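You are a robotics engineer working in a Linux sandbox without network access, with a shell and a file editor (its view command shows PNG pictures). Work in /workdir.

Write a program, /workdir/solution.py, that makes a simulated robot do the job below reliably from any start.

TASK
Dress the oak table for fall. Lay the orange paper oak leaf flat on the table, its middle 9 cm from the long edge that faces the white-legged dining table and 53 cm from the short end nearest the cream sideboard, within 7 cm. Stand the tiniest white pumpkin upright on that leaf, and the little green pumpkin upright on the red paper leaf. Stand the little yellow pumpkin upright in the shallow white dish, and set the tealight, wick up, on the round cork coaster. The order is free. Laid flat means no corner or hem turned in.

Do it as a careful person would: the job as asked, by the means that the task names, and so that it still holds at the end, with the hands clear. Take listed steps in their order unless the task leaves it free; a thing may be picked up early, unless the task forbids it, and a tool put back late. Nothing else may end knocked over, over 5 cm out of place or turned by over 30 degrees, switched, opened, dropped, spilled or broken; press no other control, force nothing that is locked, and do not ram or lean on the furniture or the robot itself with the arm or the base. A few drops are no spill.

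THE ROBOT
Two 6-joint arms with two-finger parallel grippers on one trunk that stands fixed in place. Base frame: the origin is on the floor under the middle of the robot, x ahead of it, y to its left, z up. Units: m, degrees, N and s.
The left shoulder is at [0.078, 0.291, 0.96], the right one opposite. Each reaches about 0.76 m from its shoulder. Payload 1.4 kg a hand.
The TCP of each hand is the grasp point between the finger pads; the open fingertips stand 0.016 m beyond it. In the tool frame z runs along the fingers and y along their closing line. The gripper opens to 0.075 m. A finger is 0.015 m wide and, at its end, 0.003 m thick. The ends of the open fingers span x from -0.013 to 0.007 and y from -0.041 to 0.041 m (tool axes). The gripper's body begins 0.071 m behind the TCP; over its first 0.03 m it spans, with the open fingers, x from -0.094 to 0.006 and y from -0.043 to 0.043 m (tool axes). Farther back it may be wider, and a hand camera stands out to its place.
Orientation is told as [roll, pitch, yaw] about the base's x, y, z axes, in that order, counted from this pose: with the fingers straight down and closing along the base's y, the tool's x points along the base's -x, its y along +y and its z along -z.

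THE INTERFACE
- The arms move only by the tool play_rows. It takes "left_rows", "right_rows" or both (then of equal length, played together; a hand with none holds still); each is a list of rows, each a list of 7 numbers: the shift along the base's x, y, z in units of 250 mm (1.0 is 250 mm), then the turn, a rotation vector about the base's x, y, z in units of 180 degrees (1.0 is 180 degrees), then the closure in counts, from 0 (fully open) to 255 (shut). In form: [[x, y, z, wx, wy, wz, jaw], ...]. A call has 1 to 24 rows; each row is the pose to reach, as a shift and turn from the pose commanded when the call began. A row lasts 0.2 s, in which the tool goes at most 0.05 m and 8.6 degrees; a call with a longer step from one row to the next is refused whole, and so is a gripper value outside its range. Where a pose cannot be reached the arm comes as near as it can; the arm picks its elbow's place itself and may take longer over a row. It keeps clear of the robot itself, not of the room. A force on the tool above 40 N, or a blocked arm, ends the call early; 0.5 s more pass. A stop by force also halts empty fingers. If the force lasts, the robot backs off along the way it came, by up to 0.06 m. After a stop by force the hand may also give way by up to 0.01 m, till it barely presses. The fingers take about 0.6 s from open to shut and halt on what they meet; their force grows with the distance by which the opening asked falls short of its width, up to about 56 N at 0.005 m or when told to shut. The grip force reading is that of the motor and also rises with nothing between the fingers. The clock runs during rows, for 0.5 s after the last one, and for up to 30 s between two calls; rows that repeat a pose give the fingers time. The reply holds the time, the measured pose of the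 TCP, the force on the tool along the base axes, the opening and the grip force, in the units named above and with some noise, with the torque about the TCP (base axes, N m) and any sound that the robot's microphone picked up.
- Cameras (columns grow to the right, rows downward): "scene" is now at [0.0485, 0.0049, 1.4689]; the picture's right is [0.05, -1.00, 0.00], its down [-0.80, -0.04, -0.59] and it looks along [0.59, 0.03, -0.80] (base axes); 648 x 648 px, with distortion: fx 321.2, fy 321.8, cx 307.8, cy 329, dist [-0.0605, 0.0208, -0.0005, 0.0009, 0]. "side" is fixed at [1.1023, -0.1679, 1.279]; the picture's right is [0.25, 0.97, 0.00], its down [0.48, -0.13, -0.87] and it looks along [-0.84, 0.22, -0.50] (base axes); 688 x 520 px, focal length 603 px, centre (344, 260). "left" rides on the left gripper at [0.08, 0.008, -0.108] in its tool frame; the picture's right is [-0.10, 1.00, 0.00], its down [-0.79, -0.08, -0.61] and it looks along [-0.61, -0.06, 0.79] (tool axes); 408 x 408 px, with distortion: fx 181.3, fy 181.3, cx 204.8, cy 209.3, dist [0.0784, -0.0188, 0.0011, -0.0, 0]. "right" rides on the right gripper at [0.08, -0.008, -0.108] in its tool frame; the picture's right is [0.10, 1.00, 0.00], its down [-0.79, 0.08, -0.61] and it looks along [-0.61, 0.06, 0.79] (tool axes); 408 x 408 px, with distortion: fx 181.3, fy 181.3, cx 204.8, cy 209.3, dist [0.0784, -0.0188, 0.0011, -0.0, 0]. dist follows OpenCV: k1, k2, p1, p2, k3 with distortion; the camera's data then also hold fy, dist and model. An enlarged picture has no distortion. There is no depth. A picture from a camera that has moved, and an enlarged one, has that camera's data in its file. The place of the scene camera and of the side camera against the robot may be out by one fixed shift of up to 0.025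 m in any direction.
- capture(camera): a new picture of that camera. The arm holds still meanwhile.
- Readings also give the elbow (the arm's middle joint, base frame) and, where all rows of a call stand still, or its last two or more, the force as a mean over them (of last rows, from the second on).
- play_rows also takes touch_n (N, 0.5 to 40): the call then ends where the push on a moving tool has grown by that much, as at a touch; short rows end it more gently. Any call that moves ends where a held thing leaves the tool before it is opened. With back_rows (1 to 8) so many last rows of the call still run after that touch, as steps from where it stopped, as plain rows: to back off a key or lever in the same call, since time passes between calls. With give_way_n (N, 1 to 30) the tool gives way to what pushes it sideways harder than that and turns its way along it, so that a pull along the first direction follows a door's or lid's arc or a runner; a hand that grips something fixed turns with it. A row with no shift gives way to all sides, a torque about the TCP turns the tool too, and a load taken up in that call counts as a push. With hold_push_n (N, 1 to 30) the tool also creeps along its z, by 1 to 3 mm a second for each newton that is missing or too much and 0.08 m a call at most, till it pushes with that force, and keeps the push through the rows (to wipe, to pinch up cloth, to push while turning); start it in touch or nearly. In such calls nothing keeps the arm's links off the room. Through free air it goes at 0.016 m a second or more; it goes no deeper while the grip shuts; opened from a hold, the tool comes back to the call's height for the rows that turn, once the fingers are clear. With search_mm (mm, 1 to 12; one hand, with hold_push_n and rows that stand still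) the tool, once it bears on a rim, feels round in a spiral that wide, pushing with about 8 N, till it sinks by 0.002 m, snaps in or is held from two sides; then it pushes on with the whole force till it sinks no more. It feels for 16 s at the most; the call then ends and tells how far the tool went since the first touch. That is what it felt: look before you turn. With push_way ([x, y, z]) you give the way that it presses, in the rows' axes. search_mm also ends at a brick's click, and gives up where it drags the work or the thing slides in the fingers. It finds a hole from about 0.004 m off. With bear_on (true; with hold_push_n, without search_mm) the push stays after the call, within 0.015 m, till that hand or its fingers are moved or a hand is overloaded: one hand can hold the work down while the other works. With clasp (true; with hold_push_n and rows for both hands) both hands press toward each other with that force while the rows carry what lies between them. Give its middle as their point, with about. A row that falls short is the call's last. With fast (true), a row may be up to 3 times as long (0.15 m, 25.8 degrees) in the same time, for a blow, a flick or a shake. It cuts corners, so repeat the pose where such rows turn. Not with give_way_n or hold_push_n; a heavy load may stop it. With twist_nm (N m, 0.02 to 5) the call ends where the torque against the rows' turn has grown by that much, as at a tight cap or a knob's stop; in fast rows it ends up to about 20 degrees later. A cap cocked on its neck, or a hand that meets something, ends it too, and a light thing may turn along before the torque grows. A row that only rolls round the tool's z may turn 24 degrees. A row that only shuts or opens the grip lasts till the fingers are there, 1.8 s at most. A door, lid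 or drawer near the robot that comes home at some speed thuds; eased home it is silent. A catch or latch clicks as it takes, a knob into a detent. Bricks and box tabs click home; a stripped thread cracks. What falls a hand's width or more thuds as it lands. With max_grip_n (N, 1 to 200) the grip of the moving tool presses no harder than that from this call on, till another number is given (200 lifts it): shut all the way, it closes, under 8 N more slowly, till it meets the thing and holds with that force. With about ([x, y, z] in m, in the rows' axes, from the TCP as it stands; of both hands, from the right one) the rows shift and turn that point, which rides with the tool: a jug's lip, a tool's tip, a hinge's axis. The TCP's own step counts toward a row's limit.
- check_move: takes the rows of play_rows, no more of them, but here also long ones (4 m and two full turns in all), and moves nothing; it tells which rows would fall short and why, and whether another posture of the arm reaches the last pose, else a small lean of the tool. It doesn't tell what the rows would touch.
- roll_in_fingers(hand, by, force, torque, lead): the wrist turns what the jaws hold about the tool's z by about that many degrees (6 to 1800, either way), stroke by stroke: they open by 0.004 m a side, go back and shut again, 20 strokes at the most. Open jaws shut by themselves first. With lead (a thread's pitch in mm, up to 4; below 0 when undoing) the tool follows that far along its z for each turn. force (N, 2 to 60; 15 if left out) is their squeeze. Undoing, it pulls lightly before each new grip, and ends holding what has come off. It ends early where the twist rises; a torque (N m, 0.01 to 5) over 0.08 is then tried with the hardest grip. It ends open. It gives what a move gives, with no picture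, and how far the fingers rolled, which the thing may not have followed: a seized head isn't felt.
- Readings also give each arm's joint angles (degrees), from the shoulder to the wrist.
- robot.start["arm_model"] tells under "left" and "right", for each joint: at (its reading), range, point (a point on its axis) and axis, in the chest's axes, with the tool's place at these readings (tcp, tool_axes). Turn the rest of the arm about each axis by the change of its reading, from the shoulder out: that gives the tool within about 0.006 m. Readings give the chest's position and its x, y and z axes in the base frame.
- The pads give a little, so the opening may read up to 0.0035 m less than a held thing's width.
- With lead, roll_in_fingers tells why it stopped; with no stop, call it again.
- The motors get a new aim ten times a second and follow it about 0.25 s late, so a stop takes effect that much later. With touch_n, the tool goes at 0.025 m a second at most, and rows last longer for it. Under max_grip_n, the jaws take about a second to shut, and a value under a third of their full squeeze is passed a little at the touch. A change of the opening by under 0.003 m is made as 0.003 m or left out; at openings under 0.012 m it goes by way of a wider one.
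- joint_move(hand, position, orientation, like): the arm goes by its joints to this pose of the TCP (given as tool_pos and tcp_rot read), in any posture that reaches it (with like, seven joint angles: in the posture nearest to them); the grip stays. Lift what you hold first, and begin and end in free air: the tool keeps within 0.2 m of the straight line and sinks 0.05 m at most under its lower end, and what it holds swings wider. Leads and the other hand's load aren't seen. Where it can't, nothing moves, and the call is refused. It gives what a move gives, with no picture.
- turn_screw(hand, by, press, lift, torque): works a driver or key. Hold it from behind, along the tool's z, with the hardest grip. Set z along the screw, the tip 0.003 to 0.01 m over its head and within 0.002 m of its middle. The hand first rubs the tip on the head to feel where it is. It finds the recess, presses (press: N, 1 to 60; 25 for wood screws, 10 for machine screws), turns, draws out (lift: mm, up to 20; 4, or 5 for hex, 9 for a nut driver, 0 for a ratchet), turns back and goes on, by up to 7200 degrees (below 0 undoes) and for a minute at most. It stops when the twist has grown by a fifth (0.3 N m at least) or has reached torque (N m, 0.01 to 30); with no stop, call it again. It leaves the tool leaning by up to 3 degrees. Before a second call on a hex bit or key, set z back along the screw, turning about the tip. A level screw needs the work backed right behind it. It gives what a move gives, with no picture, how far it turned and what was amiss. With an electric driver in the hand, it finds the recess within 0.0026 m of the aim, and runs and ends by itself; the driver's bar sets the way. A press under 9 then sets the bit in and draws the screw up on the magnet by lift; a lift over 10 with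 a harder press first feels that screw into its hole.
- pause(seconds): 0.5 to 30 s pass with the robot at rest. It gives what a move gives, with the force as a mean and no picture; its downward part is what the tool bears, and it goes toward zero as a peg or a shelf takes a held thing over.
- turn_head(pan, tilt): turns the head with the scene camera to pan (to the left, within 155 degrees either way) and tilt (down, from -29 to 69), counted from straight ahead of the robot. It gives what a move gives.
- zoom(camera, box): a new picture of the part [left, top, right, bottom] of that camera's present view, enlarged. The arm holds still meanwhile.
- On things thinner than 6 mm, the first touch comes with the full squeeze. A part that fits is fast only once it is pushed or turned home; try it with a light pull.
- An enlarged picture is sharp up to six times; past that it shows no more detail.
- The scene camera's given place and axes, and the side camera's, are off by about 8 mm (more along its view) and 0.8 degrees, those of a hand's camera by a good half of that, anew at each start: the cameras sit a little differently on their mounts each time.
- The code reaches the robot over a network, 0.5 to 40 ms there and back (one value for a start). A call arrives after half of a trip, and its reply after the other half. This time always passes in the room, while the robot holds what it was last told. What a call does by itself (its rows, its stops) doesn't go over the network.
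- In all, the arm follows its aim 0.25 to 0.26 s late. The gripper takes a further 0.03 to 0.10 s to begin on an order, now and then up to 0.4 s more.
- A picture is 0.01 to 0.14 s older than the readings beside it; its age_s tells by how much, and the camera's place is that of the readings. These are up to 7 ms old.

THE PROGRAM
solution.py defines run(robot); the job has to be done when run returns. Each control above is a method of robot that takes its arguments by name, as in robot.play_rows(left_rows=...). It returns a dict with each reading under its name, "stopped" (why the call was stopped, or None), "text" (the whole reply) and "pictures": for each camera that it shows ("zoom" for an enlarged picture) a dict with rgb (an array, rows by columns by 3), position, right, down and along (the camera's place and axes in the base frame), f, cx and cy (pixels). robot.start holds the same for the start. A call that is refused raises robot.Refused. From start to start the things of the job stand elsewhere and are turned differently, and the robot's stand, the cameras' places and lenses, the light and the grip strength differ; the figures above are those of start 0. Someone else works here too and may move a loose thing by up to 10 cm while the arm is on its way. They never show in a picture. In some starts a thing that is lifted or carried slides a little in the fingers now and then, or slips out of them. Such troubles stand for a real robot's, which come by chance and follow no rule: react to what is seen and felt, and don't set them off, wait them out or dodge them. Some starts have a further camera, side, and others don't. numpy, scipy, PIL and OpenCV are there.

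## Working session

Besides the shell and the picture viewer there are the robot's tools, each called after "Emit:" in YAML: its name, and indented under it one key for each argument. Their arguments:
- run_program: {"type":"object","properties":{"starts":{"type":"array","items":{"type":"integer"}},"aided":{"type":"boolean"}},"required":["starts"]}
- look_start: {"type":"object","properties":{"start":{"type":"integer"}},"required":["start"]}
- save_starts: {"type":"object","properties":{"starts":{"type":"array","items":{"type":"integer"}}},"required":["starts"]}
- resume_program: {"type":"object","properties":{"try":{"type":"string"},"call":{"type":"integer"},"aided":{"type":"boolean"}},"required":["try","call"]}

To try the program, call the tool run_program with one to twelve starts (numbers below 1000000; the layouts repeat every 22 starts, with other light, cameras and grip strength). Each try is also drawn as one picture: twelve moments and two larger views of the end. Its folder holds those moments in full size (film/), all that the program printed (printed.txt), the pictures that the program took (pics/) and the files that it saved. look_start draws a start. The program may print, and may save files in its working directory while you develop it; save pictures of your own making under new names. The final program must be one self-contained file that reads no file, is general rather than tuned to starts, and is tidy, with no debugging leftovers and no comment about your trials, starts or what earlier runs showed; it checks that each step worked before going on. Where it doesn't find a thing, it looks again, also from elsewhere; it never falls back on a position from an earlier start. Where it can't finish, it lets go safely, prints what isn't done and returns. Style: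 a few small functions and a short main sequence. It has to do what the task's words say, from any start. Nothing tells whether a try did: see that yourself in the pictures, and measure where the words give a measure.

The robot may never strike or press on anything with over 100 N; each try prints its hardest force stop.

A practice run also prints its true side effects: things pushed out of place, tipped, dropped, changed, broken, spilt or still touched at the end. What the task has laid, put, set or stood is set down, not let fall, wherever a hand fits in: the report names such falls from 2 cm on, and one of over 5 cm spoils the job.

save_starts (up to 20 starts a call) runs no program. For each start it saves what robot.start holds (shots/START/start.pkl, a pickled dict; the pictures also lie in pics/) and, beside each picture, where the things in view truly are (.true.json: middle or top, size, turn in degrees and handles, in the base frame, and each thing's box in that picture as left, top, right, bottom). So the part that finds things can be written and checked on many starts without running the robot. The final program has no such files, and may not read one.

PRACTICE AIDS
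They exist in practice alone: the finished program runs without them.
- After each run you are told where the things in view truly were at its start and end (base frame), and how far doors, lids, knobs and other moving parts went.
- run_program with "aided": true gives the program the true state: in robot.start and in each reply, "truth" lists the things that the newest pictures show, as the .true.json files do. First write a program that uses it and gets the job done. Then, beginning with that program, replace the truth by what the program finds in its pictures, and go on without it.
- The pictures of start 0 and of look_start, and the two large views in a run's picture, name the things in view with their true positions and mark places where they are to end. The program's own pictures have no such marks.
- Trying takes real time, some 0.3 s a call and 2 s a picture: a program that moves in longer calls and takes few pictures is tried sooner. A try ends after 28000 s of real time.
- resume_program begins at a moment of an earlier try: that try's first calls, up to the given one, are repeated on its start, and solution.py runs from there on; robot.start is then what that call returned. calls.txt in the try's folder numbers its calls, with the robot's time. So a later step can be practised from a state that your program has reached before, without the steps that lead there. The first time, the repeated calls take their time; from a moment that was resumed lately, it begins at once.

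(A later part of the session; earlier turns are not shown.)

View /workdir/view/a.png

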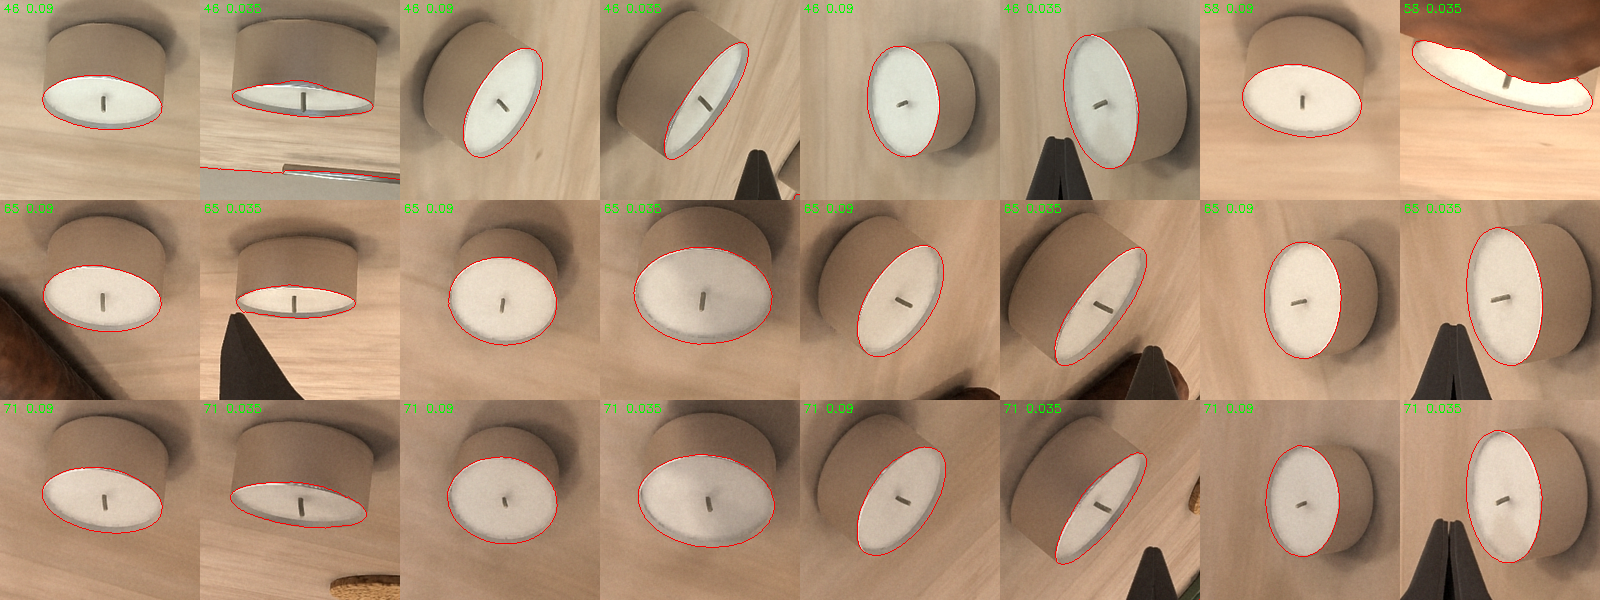

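```bash
cd /workdir && wc -l main.py && sed -n 1,420p main.py
```

```text
1085 main.py
"""Dresses the oak table for fall.

The head camera surveys the table, the next job within reach is planned round the other things,
and a hand camera guides the last centimetres. The next survey shows whether the job has held;
if it has not, it is planned anew. Lengths are in metres, angles in degrees.
"""
from collections import Counter, namedtuple

import cv2
import numpy as np
from numpy.linalg import norm
from scipy import ndimage
from scipy.optimize import least_squares
from scipy.spatial import cKDTree
from scipy.spatial.transform import Rotation

# ------------------------------------------------------------------ the job

TABLE = 0.78
LEAF_FROM_EDGE, LEAF_FROM_END = 0.09, 0.53
TIPPED = 25
UP = np.array([0.0, 0.0, 1.0])

# A thing's outline is a spheroid (radius, half its depth) whose middle is `level` over its foot.
Kind = namedtuple('Kind', 'colour radius depth level height')
KINDS = {
    'yellow pumpkin': Kind('yellow', 0.0335, 0.0275, 0.027, 0.062),
    'green pumpkin': Kind('green', 0.0325, 0.028, 0.026, 0.066),
    'white pumpkin': Kind('white', 0.027, 0.023, 0.021, 0.052),
    'tealight': Kind('white', 0.0185, 0.001, 0.015, 0.017),
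    'dish': Kind('white', 0.0745, 0.002, 0.019, 0.020),
    'coaster': Kind('cork', 0.05, 0.003, 0.004, 0.006),
    'oak leaf': Kind('orange', 0.065, 0, 0, 0),
    'red leaf': Kind('red', 0.065, 0, 0, 0),
}
PUMPKINS = ('white pumpkin', 'green pumpkin', 'yellow pumpkin')
SOLIDS = ('tealight', *PUMPKINS)

# Where a thing belongs, how high that seat is, how far off its middle the thing may be aimed
# and within what distance it counts as in place. Far jobs come first, while the way is free.
Job = namedtuple('Job', 'base seat slack within')
JOBS = {
    'tealight': Job('coaster', 0.006, 0.028, 0.034),
    'green pumpkin': Job('red leaf', 0.0, 0.021, 0.030),
    'oak leaf': Job('leaf spot', 0.0, 0.036, 0.045),
    'white pumpkin': Job('oak leaf', 0.0, 0.021, 0.030),
    'yellow pumpkin': Job('dish', 0.006, 0.007, 0.025),
}


class Trouble(Exception):
    """A step has not gone as planned."""


def flat(vector):
    return vector * (1 - UP)


def unit(vector):
    return vector / np.maximum(norm(vector, axis=-1, keepdims=True), 1e-9)


def angle_of(cosine):
    return np.degrees(np.arccos(np.clip(cosine, -1, 1)))


def heading(vector):
    return np.degrees(np.arctan2(vector[..., 1], vector[..., 0]))


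# ------------------------------------------------------------------ the arms
# Joints: azimuth, shoulder, elbow, wrist pitch, wrist sway, roll.

SHOULDERS = {'left': np.array([0.06, 0.3, 0.96]), 'right': np.array([0.06, -0.3, 0.96])}
OFFSET, UPPER_ARM, FOREARM, WRIST_LINK, STRAIGHT = 0.02, 0.264, 0.2522, 0.074, 13.76
SPAN = 0.513
WRIST = np.array([-0.044, 0, -0.1663])
FINGERS_DOWN = np.diag([-1.0, 1.0, -1.0])
JOINT_LOW = np.array([-140, -84, 0, -84, -84, -114])
JOINT_HIGH = np.array([140, 114, 135, 84, 84, 114])
FOLDED = np.array([0.0, -10, 95, 70, 0, 0])
OPEN, GRIP_FORCE = 0.075, 10
FRICTION = np.array([0.2, 0.7, 0.45, 0.42, 0.25, 0.25])


def turn(axis, degrees):
    cos, sin = np.cos(np.radians(degrees)), np.sin(np.radians(degrees))
    matrix, i, j = np.zeros(np.shape(cos) + (3, 3)), (axis + 1) % 3, (axis + 2) % 3
    matrix[..., axis, axis], matrix[..., i, i], matrix[..., j, j] = 1, cos, cos
    matrix[..., j, i], matrix[..., i, j] = sin, -sin
    return matrix


def attitude(yaw, tilt, roll=0.0):
    """Tool axes with the fingers tilted from straight down toward the heading `yaw`."""
    return turn(2, yaw) @ turn(1, -tilt) @ FINGERS_DOWN @ turn(2, roll)


def joints_for(side, tcp, axes):
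    """The joints that come nearest to a pose, and by how much the arm could stretch further."""
    wrist = tcp + axes @ WRIST - SHOULDERS[side]
    azimuth = heading(wrist)
    local = turn(2, -azimuth) @ axes
    pitch = np.arctan2(-local[..., 2, 2], local[..., 0, 2])
    out = norm(wrist[..., :2], axis=-1) - OFFSET - WRIST_LINK * np.cos(pitch)
    up = wrist[..., 2] + WRIST_LINK * np.sin(pitch)
    span = np.clip(np.hypot(out, up), 0.1, SPAN)
    bend = np.arccos((span ** 2 - UPPER_ARM ** 2 - FOREARM ** 2) / (2 * UPPER_ARM * FOREARM))
    shoulder = np.arctan2(out, up) - np.arcsin(FOREARM * np.sin(bend) / span)
    elbow = bend + np.radians(STRAIGHT)
    rest = [shoulder, elbow, pitch + np.pi / 2 - shoulder - elbow,
            np.arcsin(np.clip(local[..., 1, 2], -1, 1)),
            np.arctan2(local[..., 1, 0], local[..., 1, 1])]
    return np.stack([azimuth, *np.degrees(rest)], -1), SPAN - np.hypot(out, up)


def links(side, joints):
    """The places of the elbow, the pitch joint and the wrist."""
    azimuth, shoulder, elbow, pitch = np.moveaxis(joints, -1, 0)[:4]
    plane = turn(2, azimuth)
    places = [SHOULDERS[side] + OFFSET * plane[..., 0]]
    for length, lean in ((UPPER_ARM, shoulder), (FOREARM, shoulder + elbow - STRAIGHT),
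                         (WRIST_LINK, shoulder + elbow + pitch)):
        places.append(places[-1] + length * (plane @ turn(1, lean))[..., 2])
    return places[1:]


def pose_of(side, joints):
    axes = (turn(2, joints[..., 0]) @ turn(1, joints[..., 1:4].sum(-1) - 90)
            @ turn(2, joints[..., 4]) @ turn(1, 90) @ turn(2, joints[..., 5]))
    return links(side, joints)[-1] - axes @ WRIST, axes


def within_reach(side, pose):
    return pose_of(side, joints_for(side, *pose)[0])


def swing_from(start, end):
    """The rotation vectors that take tool axes into other ones."""
    return Rotation.from_matrix(end @ np.swapaxes(start, -1, -2)).as_rotvec()


def between(start, end, count=12):
    """Poses along the straight way from one pose to another."""
    share = np.linspace(0, 1, count)[:, None]
    return (start[0] + share * (end[0] - start[0]),
            Rotation.from_rotvec(share * swing_from(start[1], end[1])).as_matrix() @ start[1])


def rows_needed(start, end, stride, degrees):
    return np.maximum(norm(end[0] - start[0], axis=-1) / stride,
                      np.degrees(norm(swing_from(start[1], end[1]), axis=-1)) / degrees)


class Arm:
    """One arm. Its aim leads each joint by that joint's friction, which it learns as it moves."""

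    def __init__(self, robot, side):
        self.robot, self.side, self.reply = robot, side, robot.start
        self.aim, self.wanted, self.opening = self.pose(), self.joints(), OPEN
        self.friction, self.mount = FRICTION.copy(), np.zeros(3)

    def pose(self):
        angles = self.reply[self.side + '_tcp_rot']
        axes = Rotation.from_euler('xyz', angles, degrees=True).as_matrix() @ FINGERS_DOWN
        return np.array(self.reply[self.side + '_tool_pos']), axes

    def joints(self):
        return joints_for(self.side, *self.pose())[0]

    def width(self):
        return self.reply[self.side + '_width']

    def play(self, postures, **options):
        """Commands joint postures row by row, with rows put in where a step would be too long."""
        aims = [self.aim]
        for pose in zip(*pose_of(self.side, postures)):
            count = 2 + int(rows_needed(aims[-1], pose, 0.048, 8.3))
            aims += [*zip(*between(aims[-1], pose, count))][1:]
        jaw = round(255 * (1 - self.opening / OPEN))
        for first in range(1, len(aims), 24):
            batch = aims[first:first + 24]
            options[self.side + '_rows'] = [
                np.r_[(tcp - self.aim[0]) / 0.25, swing_from(self.aim[1], axes) / np.pi].tolist() + [jaw]
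                for tcp, axes in batch]
            self.reply, self.aim = self.robot.play_rows(**options), batch[-1]
            if self.reply['stopped']:
                self.aim, self.wanted = self.pose(), self.joints()
                raise Trouble(f'the {self.side} arm {self.reply["stopped"]}')

    def follow(self, waypoints, stride=0.03, free=True):
        """Goes through joint postures, by at most `stride` a row; not `free` means near a touch."""
        corners = [self.joints() if free else self.wanted, *waypoints]
        corners = np.clip(corners, JOINT_LOW - 3, JOINT_HIGH + 3)
        fine = np.concatenate([np.linspace(a, b, 10) for a, b in zip(corners, corners[1:])])
        rows = rows_needed(pose_of(self.side, fine[:-1]), pose_of(self.side, fine[1:]), stride, 5)
        rows = np.r_[0, rows.cumsum()]
        marks = np.linspace(0, rows[-1], int(rows[-1]) + 2)
        path = np.transpose([np.interp(marks, rows, joint) for joint in fine.T])
        ways = np.clip(np.diff(path, axis=0) / 0.06, -1, 1)
        self.wanted = path[-1]
        self.play(path[1:] + self.friction * ways)
        if free:
            if norm(self.pose()[0] - pose_of(self.side, self.wanted)[0]) > 0.025:
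                raise Trouble(f'the {self.side} arm has fallen short')
            short = np.clip(self.wanted - self.joints(), -0.5, 0.5) * np.trunc(ways[-1])
            self.friction = np.clip(self.friction + 0.3 * short, FRICTION / 2, 1.6 * FRICTION)

    def line(self, *poses, stride=0.03, free=True):
        start = self.pose() if free else pose_of(self.side, self.wanted)
        legs = [joints_for(self.side, *between(a, b))[0][1:] for a, b in zip((start, *poses), poses)]
        self.follow(np.concatenate(legs), stride, free)

    def feel_down(self, depth, step=0.003):
        """Sinks in small steps until the hand is held up; says whether it was."""
        tcp, axes = pose_of(self.side, self.wanted)
        lags = [self.pose()[0][2] - tcp[2]]
        for sunk in np.arange(step, depth + step, step):
            self.line((tcp - sunk * UP, axes), free=False)
            lags.append(self.pose()[0][2] - (tcp[2] - sunk))
            if len(lags) > 2 and lags[-1] - lags[-3] > 1.4 * step and lags[-1] > step:
                return True
        return False

    def set_fingers(self, opening):
        """Eases the aim to where the arm is, then moves the fingers."""
        self.wanted = self.joints()
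        self.play(self.wanted[None])
        self.opening = opening
        self.play(self.wanted[None], max_grip_n=GRIP_FORCE)

    def holds(self):
        return self.opening == 0 and self.width() > 0.02 and self.reply[self.side + '_grip_force'] > 2

    def unfold(self, tcp, axes):
        """Swings round folded, then comes down on a pose from above."""
        above = joints_for(self.side, tcp + 0.05 * UP, axes)[0]
        self.follow([np.r_[above[0], FOLDED[1:]], above, joints_for(self.side, tcp, axes)[0]])

    def park(self, aside=125):
        """Lets go, setting down what it still holds; rises, folds and swings out of the head's view."""
        if self.holds():
            self.feel_down(0.15)
        if self.opening == 0:
            self.set_fingers(OPEN)
        tcp, axes = self.pose()
        high = flat(tcp) + max(TABLE + 0.17, tcp[2]) * UP
        rise = joints_for(self.side, *between((tcp, axes), (high, axes)))[0]
        aside *= np.sign(SHOULDERS[self.side][1])
        self.follow([*rise, np.r_[rise[-1, 0], FOLDED[1:]], np.r_[aside, FOLDED[1:]]])
        self.restate_aim()

    def restate_aim(self):
        """Commands the aim outright, so that the robot surely counts the next rows from it."""
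        self.aim = pose_of(self.side, self.wanted)
        angles = Rotation.from_matrix(self.aim[1] @ FINGERS_DOWN).as_euler('xyz', degrees=True)
        self.reply = self.robot.joint_move(hand=self.side, position=self.aim[0].tolist(),
                                           orientation=angles.tolist())

    def picture(self, box=(0, 0, 408, 408)):
        return self.robot.zoom(camera=self.side, box=list(box))['pictures']['zoom']

    def check_camera(self):
        """Parks in stages, and measures how the camera sits on its mount by what stays dark."""
        pictures = []
        for aside in (75, 100, 125):
            self.park(aside)
            pictures.append(self.picture((104, 150, 304, 350)))
        grey = np.max([picture['rgb'].mean(2) for picture in pictures], 0)
        self.mount = mount_error(Camera(pictures[-1]), grey, *self.pose(), self.width())

    def look(self):
        tcp, axes = self.pose()
        return View(self.picture(), axes @ self.mount, tcp)


# ------------------------------------------------------------------ seeing
# Colours are log(R/G), log(G/B) and log brightness, less those of the table's wood.
# Each has a rule for its pixels, its typical hue and how far a patch may be from that.

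COLOURS = {
    'white': (lambda a, b, v: (a + 0.6 * b < -0.075) & (b < 0.04) & (a > -0.3) & (v > -0.6),
              (-0.12, -0.09), 0.09),
    'green': (lambda a, b, v: (a - 0.5 * b < -0.13) & (b > 0.05) & (v > -1.3), (-0.18, 0.23), 0.12),
    'yellow': (lambda a, b, v: (b > 0.25) & (a < 0.12 + 0.15 * b) & (a > -0.05), (0.09, 0.72), 0.22),
    'cork': (lambda a, b, v: (b + 0.5 * a > 0.16) & (a > -0.02) & (a < 0.28) & (v > -0.8),
             (0.08, 0.28), 0.08),
    'orange': (lambda a, b, v: (a + 0.5 * b > 0.18) & (a < 0.34) & (v > -0.6), (0.2, 0.29), 0.1),
    'red': (lambda a, b, v: (a > 0.3) & (v > -0.8), (0.54, 0.18), 0.18),
}
Sighting = namedtuple('Sighting', 'quality place')


def by_quality(sightings):
    return sorted(sightings, key=lambda sighting: -sighting.quality)


def disc(size):
    return cv2.getStructuringElement(cv2.MORPH_ELLIPSE, (size, size))


def pieces(mask):
    count, labels, stats, _ = cv2.connectedComponentsWithStats(cv2.morphologyEx(mask, cv2.MORPH_OPEN, disc(3)))
    return [labels == i for i in range(1, count) if stats[i, cv2.CC_STAT_AREA] > 25]


def local_mean(image, mask):
    weight = np.float32(mask)[..., None]
    return cv2.blur(image * weight, (15, 15)) / (cv2.blur(weight, (15, 15))[..., None] + 1e-6)


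def outline_of(mask):
    contours = cv2.findContours(mask.astype(np.uint8), cv2.RETR_EXTERNAL, cv2.CHAIN_APPROX_NONE)[0]
    return max(contours, key=len)[:, 0]


class Camera:
    """The geometry of an undistorted picture whose stated place is out by `shift`."""

    def __init__(self, picture, shift=0):
        self.eye = np.array(picture['position']) + shift
        self.axes = np.array([picture['right'], picture['down'], picture['along']])
        self.focal, self.centre = picture['f'], np.array([picture['cx'], picture['cy']])

    def rays(self, pixels):
        slopes = (pixels - self.centre) / self.focal
        return unit(np.concatenate([slopes, np.ones_like(slopes[..., :1])], -1) @ self.axes)

    def on_plane(self, pixels, height=TABLE):
        rays = self.rays(pixels)
        return self.eye + rays * (height - self.eye[2]) / np.minimum(rays[..., 2:], -1e-3)

    def project(self, points):
        local = (points - self.eye) @ self.axes.T
        return self.centre + self.focal * local[..., :2] / np.maximum(local[..., 2:], 1e-3)

    def sample(self, image, points, outside):
        pixels = self.project(points).astype(np.float32)
        return cv2.remap(image, pixels, None, cv2.INTER_LINEAR, borderValue=(outside,) * 3)


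class View(Camera):
    """A picture with its colours set against the wood that shows round a given point."""

    def __init__(self, picture, shift, around):
        super().__init__(picture, shift)
        log = np.log(cv2.GaussianBlur(picture['rgb'].astype(np.float32), (0, 0), 0.8) + 4)
        a, b, v = log[..., 0] - log[..., 1], log[..., 1] - log[..., 2], log.mean(2)
        ground = self.on_plane(np.dstack(np.indices(a.shape)[::-1]))
        wood = ((norm(flat(ground - around), axis=2) < 0.3) & (v > 4.1)
                & (a > 0.08) & (a < 0.3) & (b > 0.06) & (b < 0.35))
        self.tone = np.dstack([a, b, v])
        self.tone -= np.median(self.tone[wood], 0) if wood.any() else np.float32([0.19, 0.19, 5])
        robot = (self.tone[..., 2] < -0.9) & (self.tone[..., 1] < 0)
        self.blind = np.pad(cv2.dilate(robot.astype(np.uint8), disc(7))[2:-2, 2:-2], 2,
                            constant_values=1)

    def patches(self, colour):
        """Masks of a colour, each reaching to where the hue is halfway to that of its surroundings."""
        rule, typical, tolerance = COLOURS[colour]
        hue, mask = self.tone[..., :2], rule(*self.tone.transpose(2, 0, 1)).astype(np.uint8)
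        mask = sum((patch for patch in pieces(mask) if norm(np.median(hue[patch], 0) - typical) < tolerance),
                   np.zeros_like(mask))
        wide = cv2.dilate(mask, disc(7))
        own, other = (norm(hue - local_mean(hue, part), axis=2) for part in (mask, 1 - wide))
        return pieces(mask | wide & (own < other))

    def find(self, name, expected=None, height_doubt=0.001):
        """All that looks like the thing, the best first."""
        kind, patches = KINDS[name], self.patches(KINDS[name].colour)
        if kind.height:
            found = [each for patch in patches for each in self.fit_round(patch, kind, expected, height_doubt)]
        else:
            found = self.fit_leaves(patches, kind)
        return by_quality(found)

    def edge_on(self, point):
        return unit(self.eye - point)[2] < 0.45

    def fit_leaves(self, patches, kind):
        """A leaf is the hull of a large patch and the small ones near it, since it may be covered."""
        edges = [self.on_plane(outline_of(patch))[:, :2].astype(np.float32) for patch in patches]
        for edge in (edge for edge in edges if 0.0015 < cv2.contourArea(edge) < 0.016):
            near = [other for other in edges if norm(other - edge.mean(0), axis=1).max() < 0.13]
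            hull = cv2.moments(cv2.convexHull(np.concatenate([edge, *near])))
            middle = np.array([hull['m10'] / hull['m00'], hull['m01'] / hull['m00'], TABLE])
            yield Sighting(1 - 2 * abs(np.sqrt(hull['m00'] / np.pi) / kind.radius - 1), middle)

    def fit_round(self, patch, kind, expected, height_doubt):
        """Fits the kind's outline to a patch; the quality is the share of it that is seen."""
        patch = ndimage.binary_fill_holes(cv2.morphologyEx(patch.astype(np.uint8), cv2.MORPH_CLOSE, disc(5)))
        edge = outline_of(patch)
        edge = edge[self.blind[edge[:, 1], edge[:, 0]] == 0]
        inside = cv2.distanceTransform(np.pad(patch, 1).astype(np.uint8), cv2.DIST_L2, 5)[1:-1, 1:-1].copy()
        height = TABLE + kind.level if expected is None else expected[2]
        stretch = np.array([1, 1, kind.radius / kind.depth])
        rays, tolerance = unit(self.rays(edge) * stretch), 0.06 * kind.radius

        def misses(place, rays):
            return (norm(np.cross((place - self.eye) * stretch, rays), axis=1) - kind.radius) / tolerance

        for _ in range(3):
            _, thickness, _, pixel = cv2.minMaxLoc(inside)
            cv2.circle(inside, pixel, int(thickness * 1.3), 0, -1)
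            place = self.on_plane(np.array(pixel), height)
            if expected is not None and self.edge_on(expected):
                place = self.eye + unit(place - self.eye) * norm(expected - self.eye)
            if not max(3.5, 0.2 * self.focal * kind.radius / norm(place - self.eye)) < thickness:
                continue
            for gate in (8, 3.3):
                near = rays[abs(misses(place, rays)) < gate]
                if len(near) >= 15:
                    place = least_squares(
                        lambda p: np.r_[misses(p, near), np.full(10, 0.3 * (p[2] - height) / height_doubt)],
                        place, loss='soft_l1', x_scale=0.01).x
            spokes = edge[abs(misses(place, rays)) < 1.6] - self.project(place)
            on_table = abs(place[2] - height) < 0.012 + 2 * height_doubt
            yield Sighting(on_table * len(set(heading(spokes) // 15)) / 24, place)

    def fit_sliver(self, kind, expected):
```

```bash
cd /workdir && sed -n 420,780p main.py
```

```text
    def fit_sliver(self, kind, expected):
        """Ranges a white top by its width alone, which still holds when it is seen edge-on."""
        mask = np.any([np.zeros_like(self.blind), *self.patches(kind.colour)], 0)
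        across = unit(np.cross(expected - self.eye, UP))
        for group in pieces(cv2.dilate(mask.astype(np.uint8), disc(7))):
            rays = self.rays(np.argwhere(group & mask)[:, ::-1])
            width = np.ptp(rays @ across) + 0.5 / self.focal
            yield Sighting(1, self.eye + unit(rays.mean(0)) * 2 * kind.radius / width)

    def fit_rim(self, kind, place, stem=UP):
        """Moves a pumpkin's outline to where the tone steps most, which holds in shadow too."""
        squash = np.eye(3) - (1 - kind.depth / kind.radius) * np.outer(stem, stem)
        across = unit(np.cross(place - self.eye, UP))
        ways = [across, unit(np.cross(across, place - self.eye)), 15 * (place - self.eye)]
        for size in (0.002, 0.0007):
            sight = np.linalg.solve(squash, place - self.eye)
            circle = Rotation.from_rotvec(np.radians(np.c_[0:360:10]) * unit(sight)).apply(unit(np.cross(sight, UP)))
            rim = circle @ squash / np.sqrt(kind.radius ** -2 - norm(sight) ** -2)
            places = place + size * np.mgrid[-7:8, -7:8, -7:8].reshape(3, -1).T @ ways
            outer, inner = (self.sample(self.tone, places[:, None] + scale * rim, 0) for scale in (1.06, 0.94))
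            scores = np.tanh(norm((outer - inner) * [13, 7, 3], axis=2)).mean(1)
            place = places[scores.argmax()]
        return Sighting(scores.max() - 0.1, place)

    def spot(self, name, expected, within, stem=UP):
        """The thing's place as a hand sees it, if that is near where it is expected; else None."""
        kind, found = KINDS[name], self.find(name, expected, height_doubt=0.011)
        if name == 'tealight' and self.edge_on(expected):
            found = self.fit_sliver(kind, expected)
        elif name in PUMPKINS:
            guesses = [self.eye + unit(place - self.eye) * norm(expected - self.eye) for _, place in found]
            found = [self.fit_rim(kind, guess, stem) for guess in (expected, *guesses)
                     if norm(guess - expected) < 0.12]
        found = by_quality(Sighting(quality - 2 * norm(place - expected), place) for quality, place in found
                           if quality > 0.45 and abs(place[2] - expected[2]) < 0.034)
        return found[0].place if found and norm(flat(found[0].place - expected)) < within else None

    def rib_axis(self, kind, place):
        """The axis of a pumpkin: the one whose meridians follow the ribs best."""
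        frames = turn(2, 137.5 * np.arange(1500)) @ turn(1, angle_of(np.linspace(1, 0, 1500)))
        polar, around = np.meshgrid(np.arange(15, 170, 10), np.arange(0, 360, 5))
        normals = (turn(2, around) @ turn(1, polar))[..., 2].reshape(-1, 3)
        skin = 0.95 * normals * [kind.radius, kind.radius, kind.depth] * (1 - 0.3 * UP * normals ** 8)
        size = self.focal * kind.radius / norm(self.eye - place)
        fine, coarse = (cv2.GaussianBlur(self.tone[..., 2], (0, 0), size / part) for part in (30, 10))
        ribs = self.sample(np.clip(fine - coarse, -0.08, 0.08), place + skin @ frames.transpose(0, 2, 1), 0)
        shown = (unit(self.eye - place) @ frames @ normals.T > 0.4).reshape(-1, *polar.shape)
        meridians = (ribs.reshape(shown.shape) * shown).sum(2) ** 2 / (shown.sum(2) + 1)
        return frames[np.argmax(meridians.sum(1) / shown.sum((1, 2))), :, 2]

    def stem_of(self, kind, place):
        """The way that a pumpkin's stem points: to the end where a stalk stands out from its flanks."""
        place = self.fit_rim(kind, place).place
        axis, toward_eye = self.rib_axis(kind, place), unit(self.eye - place)
        across = np.linspace(-0.015, 0.015, 31)[:, None] * unit(np.cross(axis, toward_eye))
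        stalk = np.linspace(0.85 * kind.depth, kind.height - kind.level - 0.003, 8)[:, None, None]

        def contrast(end):
            strip = cv2.blur(self.sample(self.tone, place + stalk * end + across, 0), (4, 1))
            flanks = norm(strip[:, 10:-10] - [strip[:, :-20], strip[:, 20:]], axis=3)
            return flanks.min(0).mean(0).max() - 0.05 * end @ toward_eye

        return axis if angle_of(axis[2]) < TIPPED else max(axis, -axis, key=contrast)


def mount_error(camera, grey, tcp, axes, width):
    """The camera's shift, in tool axes, that puts the fingertips where they show; none if in doubt."""
    tips = tcp + np.array([[0.004, side * (width / 2 + 0.0035), 0.016] for side in (-1, 1)]) @ axes.T
    grey = cv2.GaussianBlur(grey, (0, 0), 0.8)
    expected, seen, half = camera.project(tips), [], int(0.1 * camera.focal)
    for corner in np.maximum(expected.astype(int) - half, 0):
        crop = grey[corner[1]:corner[1] + 3 * half, corner[0]:corner[0] + 2 * half]
        dark, light = np.percentile(crop, 3), np.median(crop[:half // 2])
        mask = cv2.morphologyEx((crop < (dark + light) / 2).astype(np.uint8), cv2.MORPH_OPEN, disc(3))
        if light < 2 * dark or not mask.any():
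            return np.zeros(3)
        edge = outline_of(mask)
        seen.append(corner + edge[edge[:, 1] <= edge[:, 1].min() + 1].mean(0))
    toward_tips, ray = tips.mean(0) - camera.eye, camera.rays(np.mean(seen, 0))
    scale = norm(expected[1] - expected[0]) / norm(seen[1] - seen[0])
    error = (toward_tips - ray * scale * (toward_tips @ camera.axes[2]) / (ray @ camera.axes[2])) @ axes
    return error * (norm(error) < 0.015)


def table_frame(view, places):
    """The table's near left corner and its axes: inward and to the right along the long edge."""
    middle = np.r_[places.mean(0)[:2], TABLE]
    tone = view.tone * np.float32([3, 3, 1])
    no_wood = (view.tone[..., 2] < -0.9) | (norm(view.tone[..., :2], axis=2) > 0.15)
    tone[cv2.dilate(no_wood.astype(np.uint8), disc(7)) > 0] = np.nan

    def steps(outward, along, stretch):
        """Changes of tone across lines that lie ever further out, beyond all the things."""
        distances = ((places - middle) @ outward).max() + np.arange(0.015, 0.3, 0.002)
        tones = view.sample(tone, middle + distances[:, None, None] * outward + stretch[:, None] * along, np.nan)
        return distances[2:-2], np.clip(np.nan_to_num(tones[:-4] - tones[4:]), -0.09, 0.09).mean(1)

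    edges = []
    for yaw in heading(middle) + np.arange(-70, 70):
        inward, right = (turn(2, yaw) * [1, -1, 1]).T[:2]
        distances, change = steps(-inward, right, np.arange(-0.3, 0.7, 0.01))
        edges.append((change[:, 2].max(), distances[change[:, 2].argmax()], inward, right))
    _, to_edge, inward, right = max(edges, key=lambda edge: edge[0])
    distances, change = steps(-right, inward, np.arange(0.02, 0.74, 0.005) - to_edge)
    strength = norm(change, axis=1)
    first = np.argmax(strength > 0.5 * strength.max())
    to_end = distances[first + strength[first:first + 6].argmax()]
    return middle - to_edge * inward - to_end * right, np.array([inward, right])


def clutter_in(view, corner, axes, places):
    """Points that may be filled by things outside the job: all space that shows no bare wood.

    The carved bookend and the lid slope up from their left ends, which bounds the height there.
    """
    a, b, v = view.tone.transpose(2, 0, 1)
    mask = ((np.hypot(a, b) > 0.17) | (v < -0.75)).astype(np.uint8)
    for name, place in places.items():
        points = place + 1.25 * (shape_of(name) if name in SOLIDS else shape_of('dish') * [1, 1, 0] * KINDS[name].radius / 0.07)
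        cv2.fillConvexPoly(mask, cv2.convexHull(view.project(points).astype(np.int32)), 0)
    mask = cv2.morphologyEx(cv2.morphologyEx(mask, cv2.MORPH_OPEN, disc(3)), cv2.MORPH_CLOSE, disc(9))
    cells = corner + np.dstack(np.mgrid[0.01:0.6:0.006, 0.02:1.1:0.006]) @ axes
    filled = view.sample(mask, cells, 0) > 0
    columns = np.arange(filled.shape[1])
    run = 0.006 * (columns - np.maximum.accumulate(np.where(filled, 0, columns), axis=1))
    points = []
    for height in np.arange(0.005, 0.21, 0.01):
        filled &= (view.sample(mask, cells + height * UP, 0) > 0) & (height < 0.04 + 0.7 * run)
        points.append(cells[filled] + height * UP)
    return np.concatenate(points)


def shape_of(name):
    """Points that fill a thing, from its middle; of the dish only the rim."""
    kind = KINDS[name]
    points = np.mgrid[-0.076:0.077:0.004, -0.076:0.077:0.004, 0:0.07:0.004].reshape(3, -1).T
    points[:, 2] = kind.height - kind.level - points[:, 2]
    out, up = norm(points[:, :2], axis=1), points[:, 2]
    if 'pumpkin' in name:
        inside = (np.hypot(out / kind.radius, up / kind.depth) < 1.04) | (out < 0.007)
    else:
        inside = (out < kind.radius) & (out > kind.radius - 0.016)
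    return points[inside & (up > -kind.level)]


class Scene(namedtuple('Scene', 'places tipped corner axes clutter')):
    """Where the things of the job are and how they lean, where the table is and what else is on it."""

    def place(self, name):
        if name == 'leaf spot':
            return self.corner + [LEAF_FROM_EDGE, LEAF_FROM_END] @ self.axes
        return self.places[name]

    def stem(self, name):
        return self.tipped.get(name, UP)

    def shifted(self, by):
        places = {name: place + by for name, place in self.places.items()}
        return self._replace(places=places, corner=self.corner + by, clutter=self.clutter + by)

    def changed(self, name, place):
        return self._replace(places={**self.places, name: place})

    def obstacles(self, but=None, also=None):
        things = [place + shape_of(name) for name, place in self.places.items()
                  if name != but and name in (*SOLIDS, 'dish', also)]
        return cKDTree(np.concatenate([self.clutter, PLATFORM, *things]), balanced_tree=False)

    def off_base(self, name):
        """How far a thing is from where it belongs; infinite if either is not seen."""
        base = JOBS[name].base
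        if name not in self.places or base not in (*self.places, 'leaf spot'):
            return np.inf
        return norm(flat(self.place(name) - self.place(base)))

    def seat(self, name):
        return flat(self.place(JOBS[name].base)) + (TABLE + JOBS[name].seat) * UP

    def open_jobs(self):
        return [name for name, job in JOBS.items() if self.off_base(name) > job.within or name in self.tipped]

    def with_others_done(self, but):
        scene = self
        for name in self.open_jobs():
            if but not in (name, JOBS[name].base) and np.isfinite(self.off_base(name)):
                scene = scene.changed(name, scene.seat(name) + KINDS[name].level * UP)
        return scene


def best_of(sightings):
    """One place for each thing; a patch goes to the kind that it fits best."""
    places = {}
    for (quality, place), name in sorted(sightings, key=lambda each: -each[0].quality):
        taken = any(norm(flat(place - other)) < 0.03 and JOBS.get(name, JOBS['oak leaf']).base != rival
                    and JOBS.get(rival, JOBS['oak leaf']).base != name for rival, (_, other) in places.items())
        if name not in places and not taken and quality > 0.55 and norm(place[:2]) < 0.95:
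            places[name] = Sighting(quality, place)
    return places


class Head:
    """The head camera, whose stated place is corrected by what the hand cameras see."""

    def __init__(self, robot):
        self.robot, self.pan = robot, robot.start['head pan, tilt'][0]
        self.shift, self.frame, self.from_hand = np.zeros(3), None, {}

    def view(self, box=(0, 0, 648, 648), aside=0):
        self.robot.turn_head(pan=self.pan + aside, tilt=54)
        return self.zoom(box)

    def zoom(self, box):
        picture = self.robot.zoom(camera='scene', box=[float(side) for side in box])['pictures']['zoom']
        return View(picture, self.shift, turn(2, self.pan) @ [0.55, 0, TABLE])

    def close_up(self, whole, place, half=54):
        pixel = np.clip(whole.project(place), half, 648 - half)
        return self.zoom([*(pixel - half), *(pixel + half)])

    def find_things(self):
        """Looks ahead, then closer and to both sides, until all things are clearly seen."""
        sightings, wide = [], (110, 110, 538, 538)
        for box, aside in ((wide, 0), ((90, 180, 370, 460), 0), ((280, 180, 560, 460), 0), (wide, 25), (wide, -25)):
            view = self.view(box, aside)
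            sightings += [(Sighting(quality - abs(aside) / 250, place), name)
                          for name in KINDS for quality, place in view.find(name)]
            best = best_of(sightings)
            if len(best) == len(KINDS) and min(quality for quality, _ in best.values()) > 0.7:
                break
        if not best:
            raise Trouble('nothing of the job is to be seen')
        places = {name: place for name, (_, place) in best.items()}
        for name, job in JOBS.items():
            if {name, job.base} <= set(places) and norm(flat(places[name] - places[job.base])) < 0.05:
                toward_eye = view.eye - places[name]
                places[name] = places[name] + toward_eye * job.seat / toward_eye[2]
        return places

    def face_work(self):
        """Turns to the things, and measures its height over them by the size of the dish."""
        places = self.find_things()
        self.pan = float(heading(np.mean([*places.values()], 0)))
        if 'dish' in places:
            close = self.close_up(self.view(), places['dish'], 75)
            for quality, dish in close.find('dish', height_doubt=1.0)[:1]:
                self.shift[2] += (quality > 0.7) * np.clip(TABLE + KINDS['dish'].level - dish[2], -0.035, 0.035)

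    def survey(self):
        """The scene as it stands, brought into line with what a hand has just seen of it."""
        places, whole = self.find_things(), self.view()
        if self.frame is None:
            corner, axes = table_frame(whole, np.array([*places.values()]))
            self.frame = corner - flat(self.shift), axes
        corner, axes = self.frame[0] + flat(self.shift), self.frame[1]
        stems = {name: self.close_up(whole, places[name]).stem_of(KINDS[name], places[name])
                 for name in PUMPKINS if name in places}
        tipped = {name: stem for name, stem in stems.items() if angle_of(stem[2]) > TIPPED}
        scene = Scene(places, tipped, corner, axes, clutter_in(whole, corner, axes, places))
        for name, seen in self.from_hand.items():
            if name in places and norm(gap := flat(seen - places[name])) < 0.07:
                self.shift, scene = self.shift + gap, scene.shifted(gap)
        self.from_hand = {}
        return scene


# ------------------------------------------------------------------ planning

PLATFORM = np.mgrid[0.035:0.156:0.01, -0.405:0.406:0.01, 0.793:0.894:0.02].reshape(3, -1).T
HOVER, ROOMY, TIGHT = 0.09, 0.012, 0.002
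STROKE = 0.04
MOST_TRIES = 10
SEARCH = np.array([(0.08, 0.06), (0.12, 0.26), (0.12, 0.5), (0.3, 0.1), (0.28, 0.36)])

# How a hand works on a thing: the point of the tool that meets it, that point's height over the
# thing's foot, the fingers' opening and the tilts and rolls of the hand that are of use.
Hold = namedtuple('Hold', 'point height opening tilts rolls')
Stances = namedtuple('Stances', 'tcp axes room merit')
# A planned step; `start` and `end` are poses of the tool, `goal` is where the thing's foot ends.
Step = namedtuple('Step', 'merit room action side name hold start end goal')
CHANCE = np.random.default_rng(0)
PRESS = Hold(np.array([-0.003, 0, 0.016]), 0, 0, np.r_[5:40:5, 40:74:2], [0])
RAKE = Hold(PRESS.point, 0.009, 0, np.r_[56:70:2], [-90, 90])


def grasp_of(name):
    if name == 'tealight':
        return Hold(np.array([-0.002, 0, 0.010]), 0.010, 0.06, np.r_[0:40:5, 40:58:2], [0])
    return Hold(np.array([-0.002, 0, 0.003]), KINDS[name].level + 0.001, OPEN,
                np.r_[-40:40:5, 40:62:2], [0, -15, 15, -30, 30])


def hand_spheres(opening):
    """The fingers, the body, the wrist and the camera as rows of x, y, z, radius in tool axes."""
    finger = [(x, out, z, radius) for z, out, radius, spread in (
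        (0.013, 0.002, 0.003, (-0.010, 0.004)), (-0.003, 0.004, 0.004, (-0.014, 0.002)),
        (-0.02, 0.006, 0.006, (-0.03, -0.015, 0)), (-0.04, 0.010, 0.009, (-0.055, -0.028, -0.003)),
        (-0.058, 0.013, 0.013, (-0.081, -0.044, -0.007))) for x in spread]
    spheres = [(x, side * (opening / 2 + out), z, radius) for x, out, z, radius in finger for side in (-1, 1)]
    spheres += [(x, y, -0.086, 0.016) for x in (-0.078, -0.044, -0.01) for y in (-0.027, 0.027)]
    spheres += [(-0.044, 0, -0.125, 0.037), (-0.044, 0, -0.166, 0.04)]
    spheres += [(x, 0, -0.12, 0.009) for x in (0.015, 0.04, 0.06)]
    return np.array(spheres + [(x, y, z, 0.012) for x, z in ((0.083, -0.112), (0.09, -0.121)) for y in (-0.01, 0.01)])


def room_at(side, tcp, axes, spheres, obstacles):
    """For each pose, the least of the gaps to the table and to obstacles and of the spare reach."""
    joints, spare = joints_for(side, tcp, axes)
    centres = tcp[:, None] + spheres[:, :3] @ axes.transpose(0, 2, 1)
    radii = spheres[:, 3] + 0.02 * norm(spheres[:, :3], axis=1)
    over_table = (centres[..., 2] - radii - TABLE)[:, spheres[:, 2] < -0.03].min(1)
    room = np.minimum(np.minimum(spare + 0.005, over_table), 2 * ROOMY)
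    room[((joints < JOINT_LOW) | (joints > JOINT_HIGH)).any(1)] = -1
    alive = room > 0
    elbow, pitch_joint, _ = links(side, joints[alive])
    forearm = pitch_joint[:, None] + np.linspace(0, 1, 6)[:, None] * (elbow - pitch_joint)[:, None]
    gaps = obstacles.query(np.concatenate([centres[alive], forearm], 1), distance_upper_bound=0.07)[0]
    room[alive] = np.minimum(room[alive], (gaps - np.r_[radii, np.full(6, 0.04)]).min(1))
    return room


def way_out(axes):
    """The direction in which a hand comes and goes: along its fingers, but steeply."""
    lean = flat(-axes[..., 2])
    lean = lean * np.minimum(1, 0.45 / np.maximum(norm(lean, axis=-1, keepdims=True), 1e-9))
    return lean + UP * np.sqrt(1 - (lean ** 2).sum(-1, keepdims=True))


def stances(side, foot, hold, obstacles):
    """The clear poses at a thing among all tilts, rolls and swings of the hand.

    A little chance in their merit keeps a second attempt from being just like the first.
    """
    tilt, roll, swing = np.reshape(np.meshgrid(hold.tilts, hold.rolls, np.arange(-110, 111, 10)), (3, -1))
    axes = attitude(heading(foot - SHOULDERS[side]) + swing, tilt, roll)
    tcp = foot + hold.height * UP - axes @ hold.point
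    room, spheres = np.ones(len(tcp)), hand_spheres(hold.opening)
    for back in np.linspace(0, HOVER, 4):
        clear = room >= TIGHT
        room[clear] = np.minimum(room[clear], room_at(
            side, (tcp + back * way_out(axes))[clear], axes[clear], spheres, obstacles))
    strain = 6e-5 * (abs(tilt - 20) + abs(roll)) + 3e-5 * abs(swing) + 7e-4 * CHANCE.random(len(tcp))
    merit = room - 0.6 * np.maximum(room - ROOMY, 0) - strain
    return Stances(*(part[room >= TIGHT] for part in (tcp, axes, room, merit)))


def foot_of(scene, name):
    return scene.place(name) - KINDS[name].level * UP


def route(side, name, hold, start, end, obstacles):
    """The lowest clear way for a held thing between two poses, straight or by a detour; or None."""
    spheres = np.r_[hand_spheres(2 * KINDS[name].radius), [[*hold.point, KINDS[name].radius * 0.9]]]
    across = np.cross(unit(end[0] - start[0]), UP)

    def room(one, other, count=12):
        return room_at(side, *between(one, other, count), spheres, obstacles).min()

    for lift in (0.04, 0.07, 0.10, 0.13):
        first, last = (within_reach(side, (tcp + lift * UP, axes)) for tcp, axes in (start, end))
        tcp, axes = (part[1] for part in between(first, last, 3))
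        needed = np.clip(room(first, last, 2) - 0.002, TIGHT, ROOMY)
```

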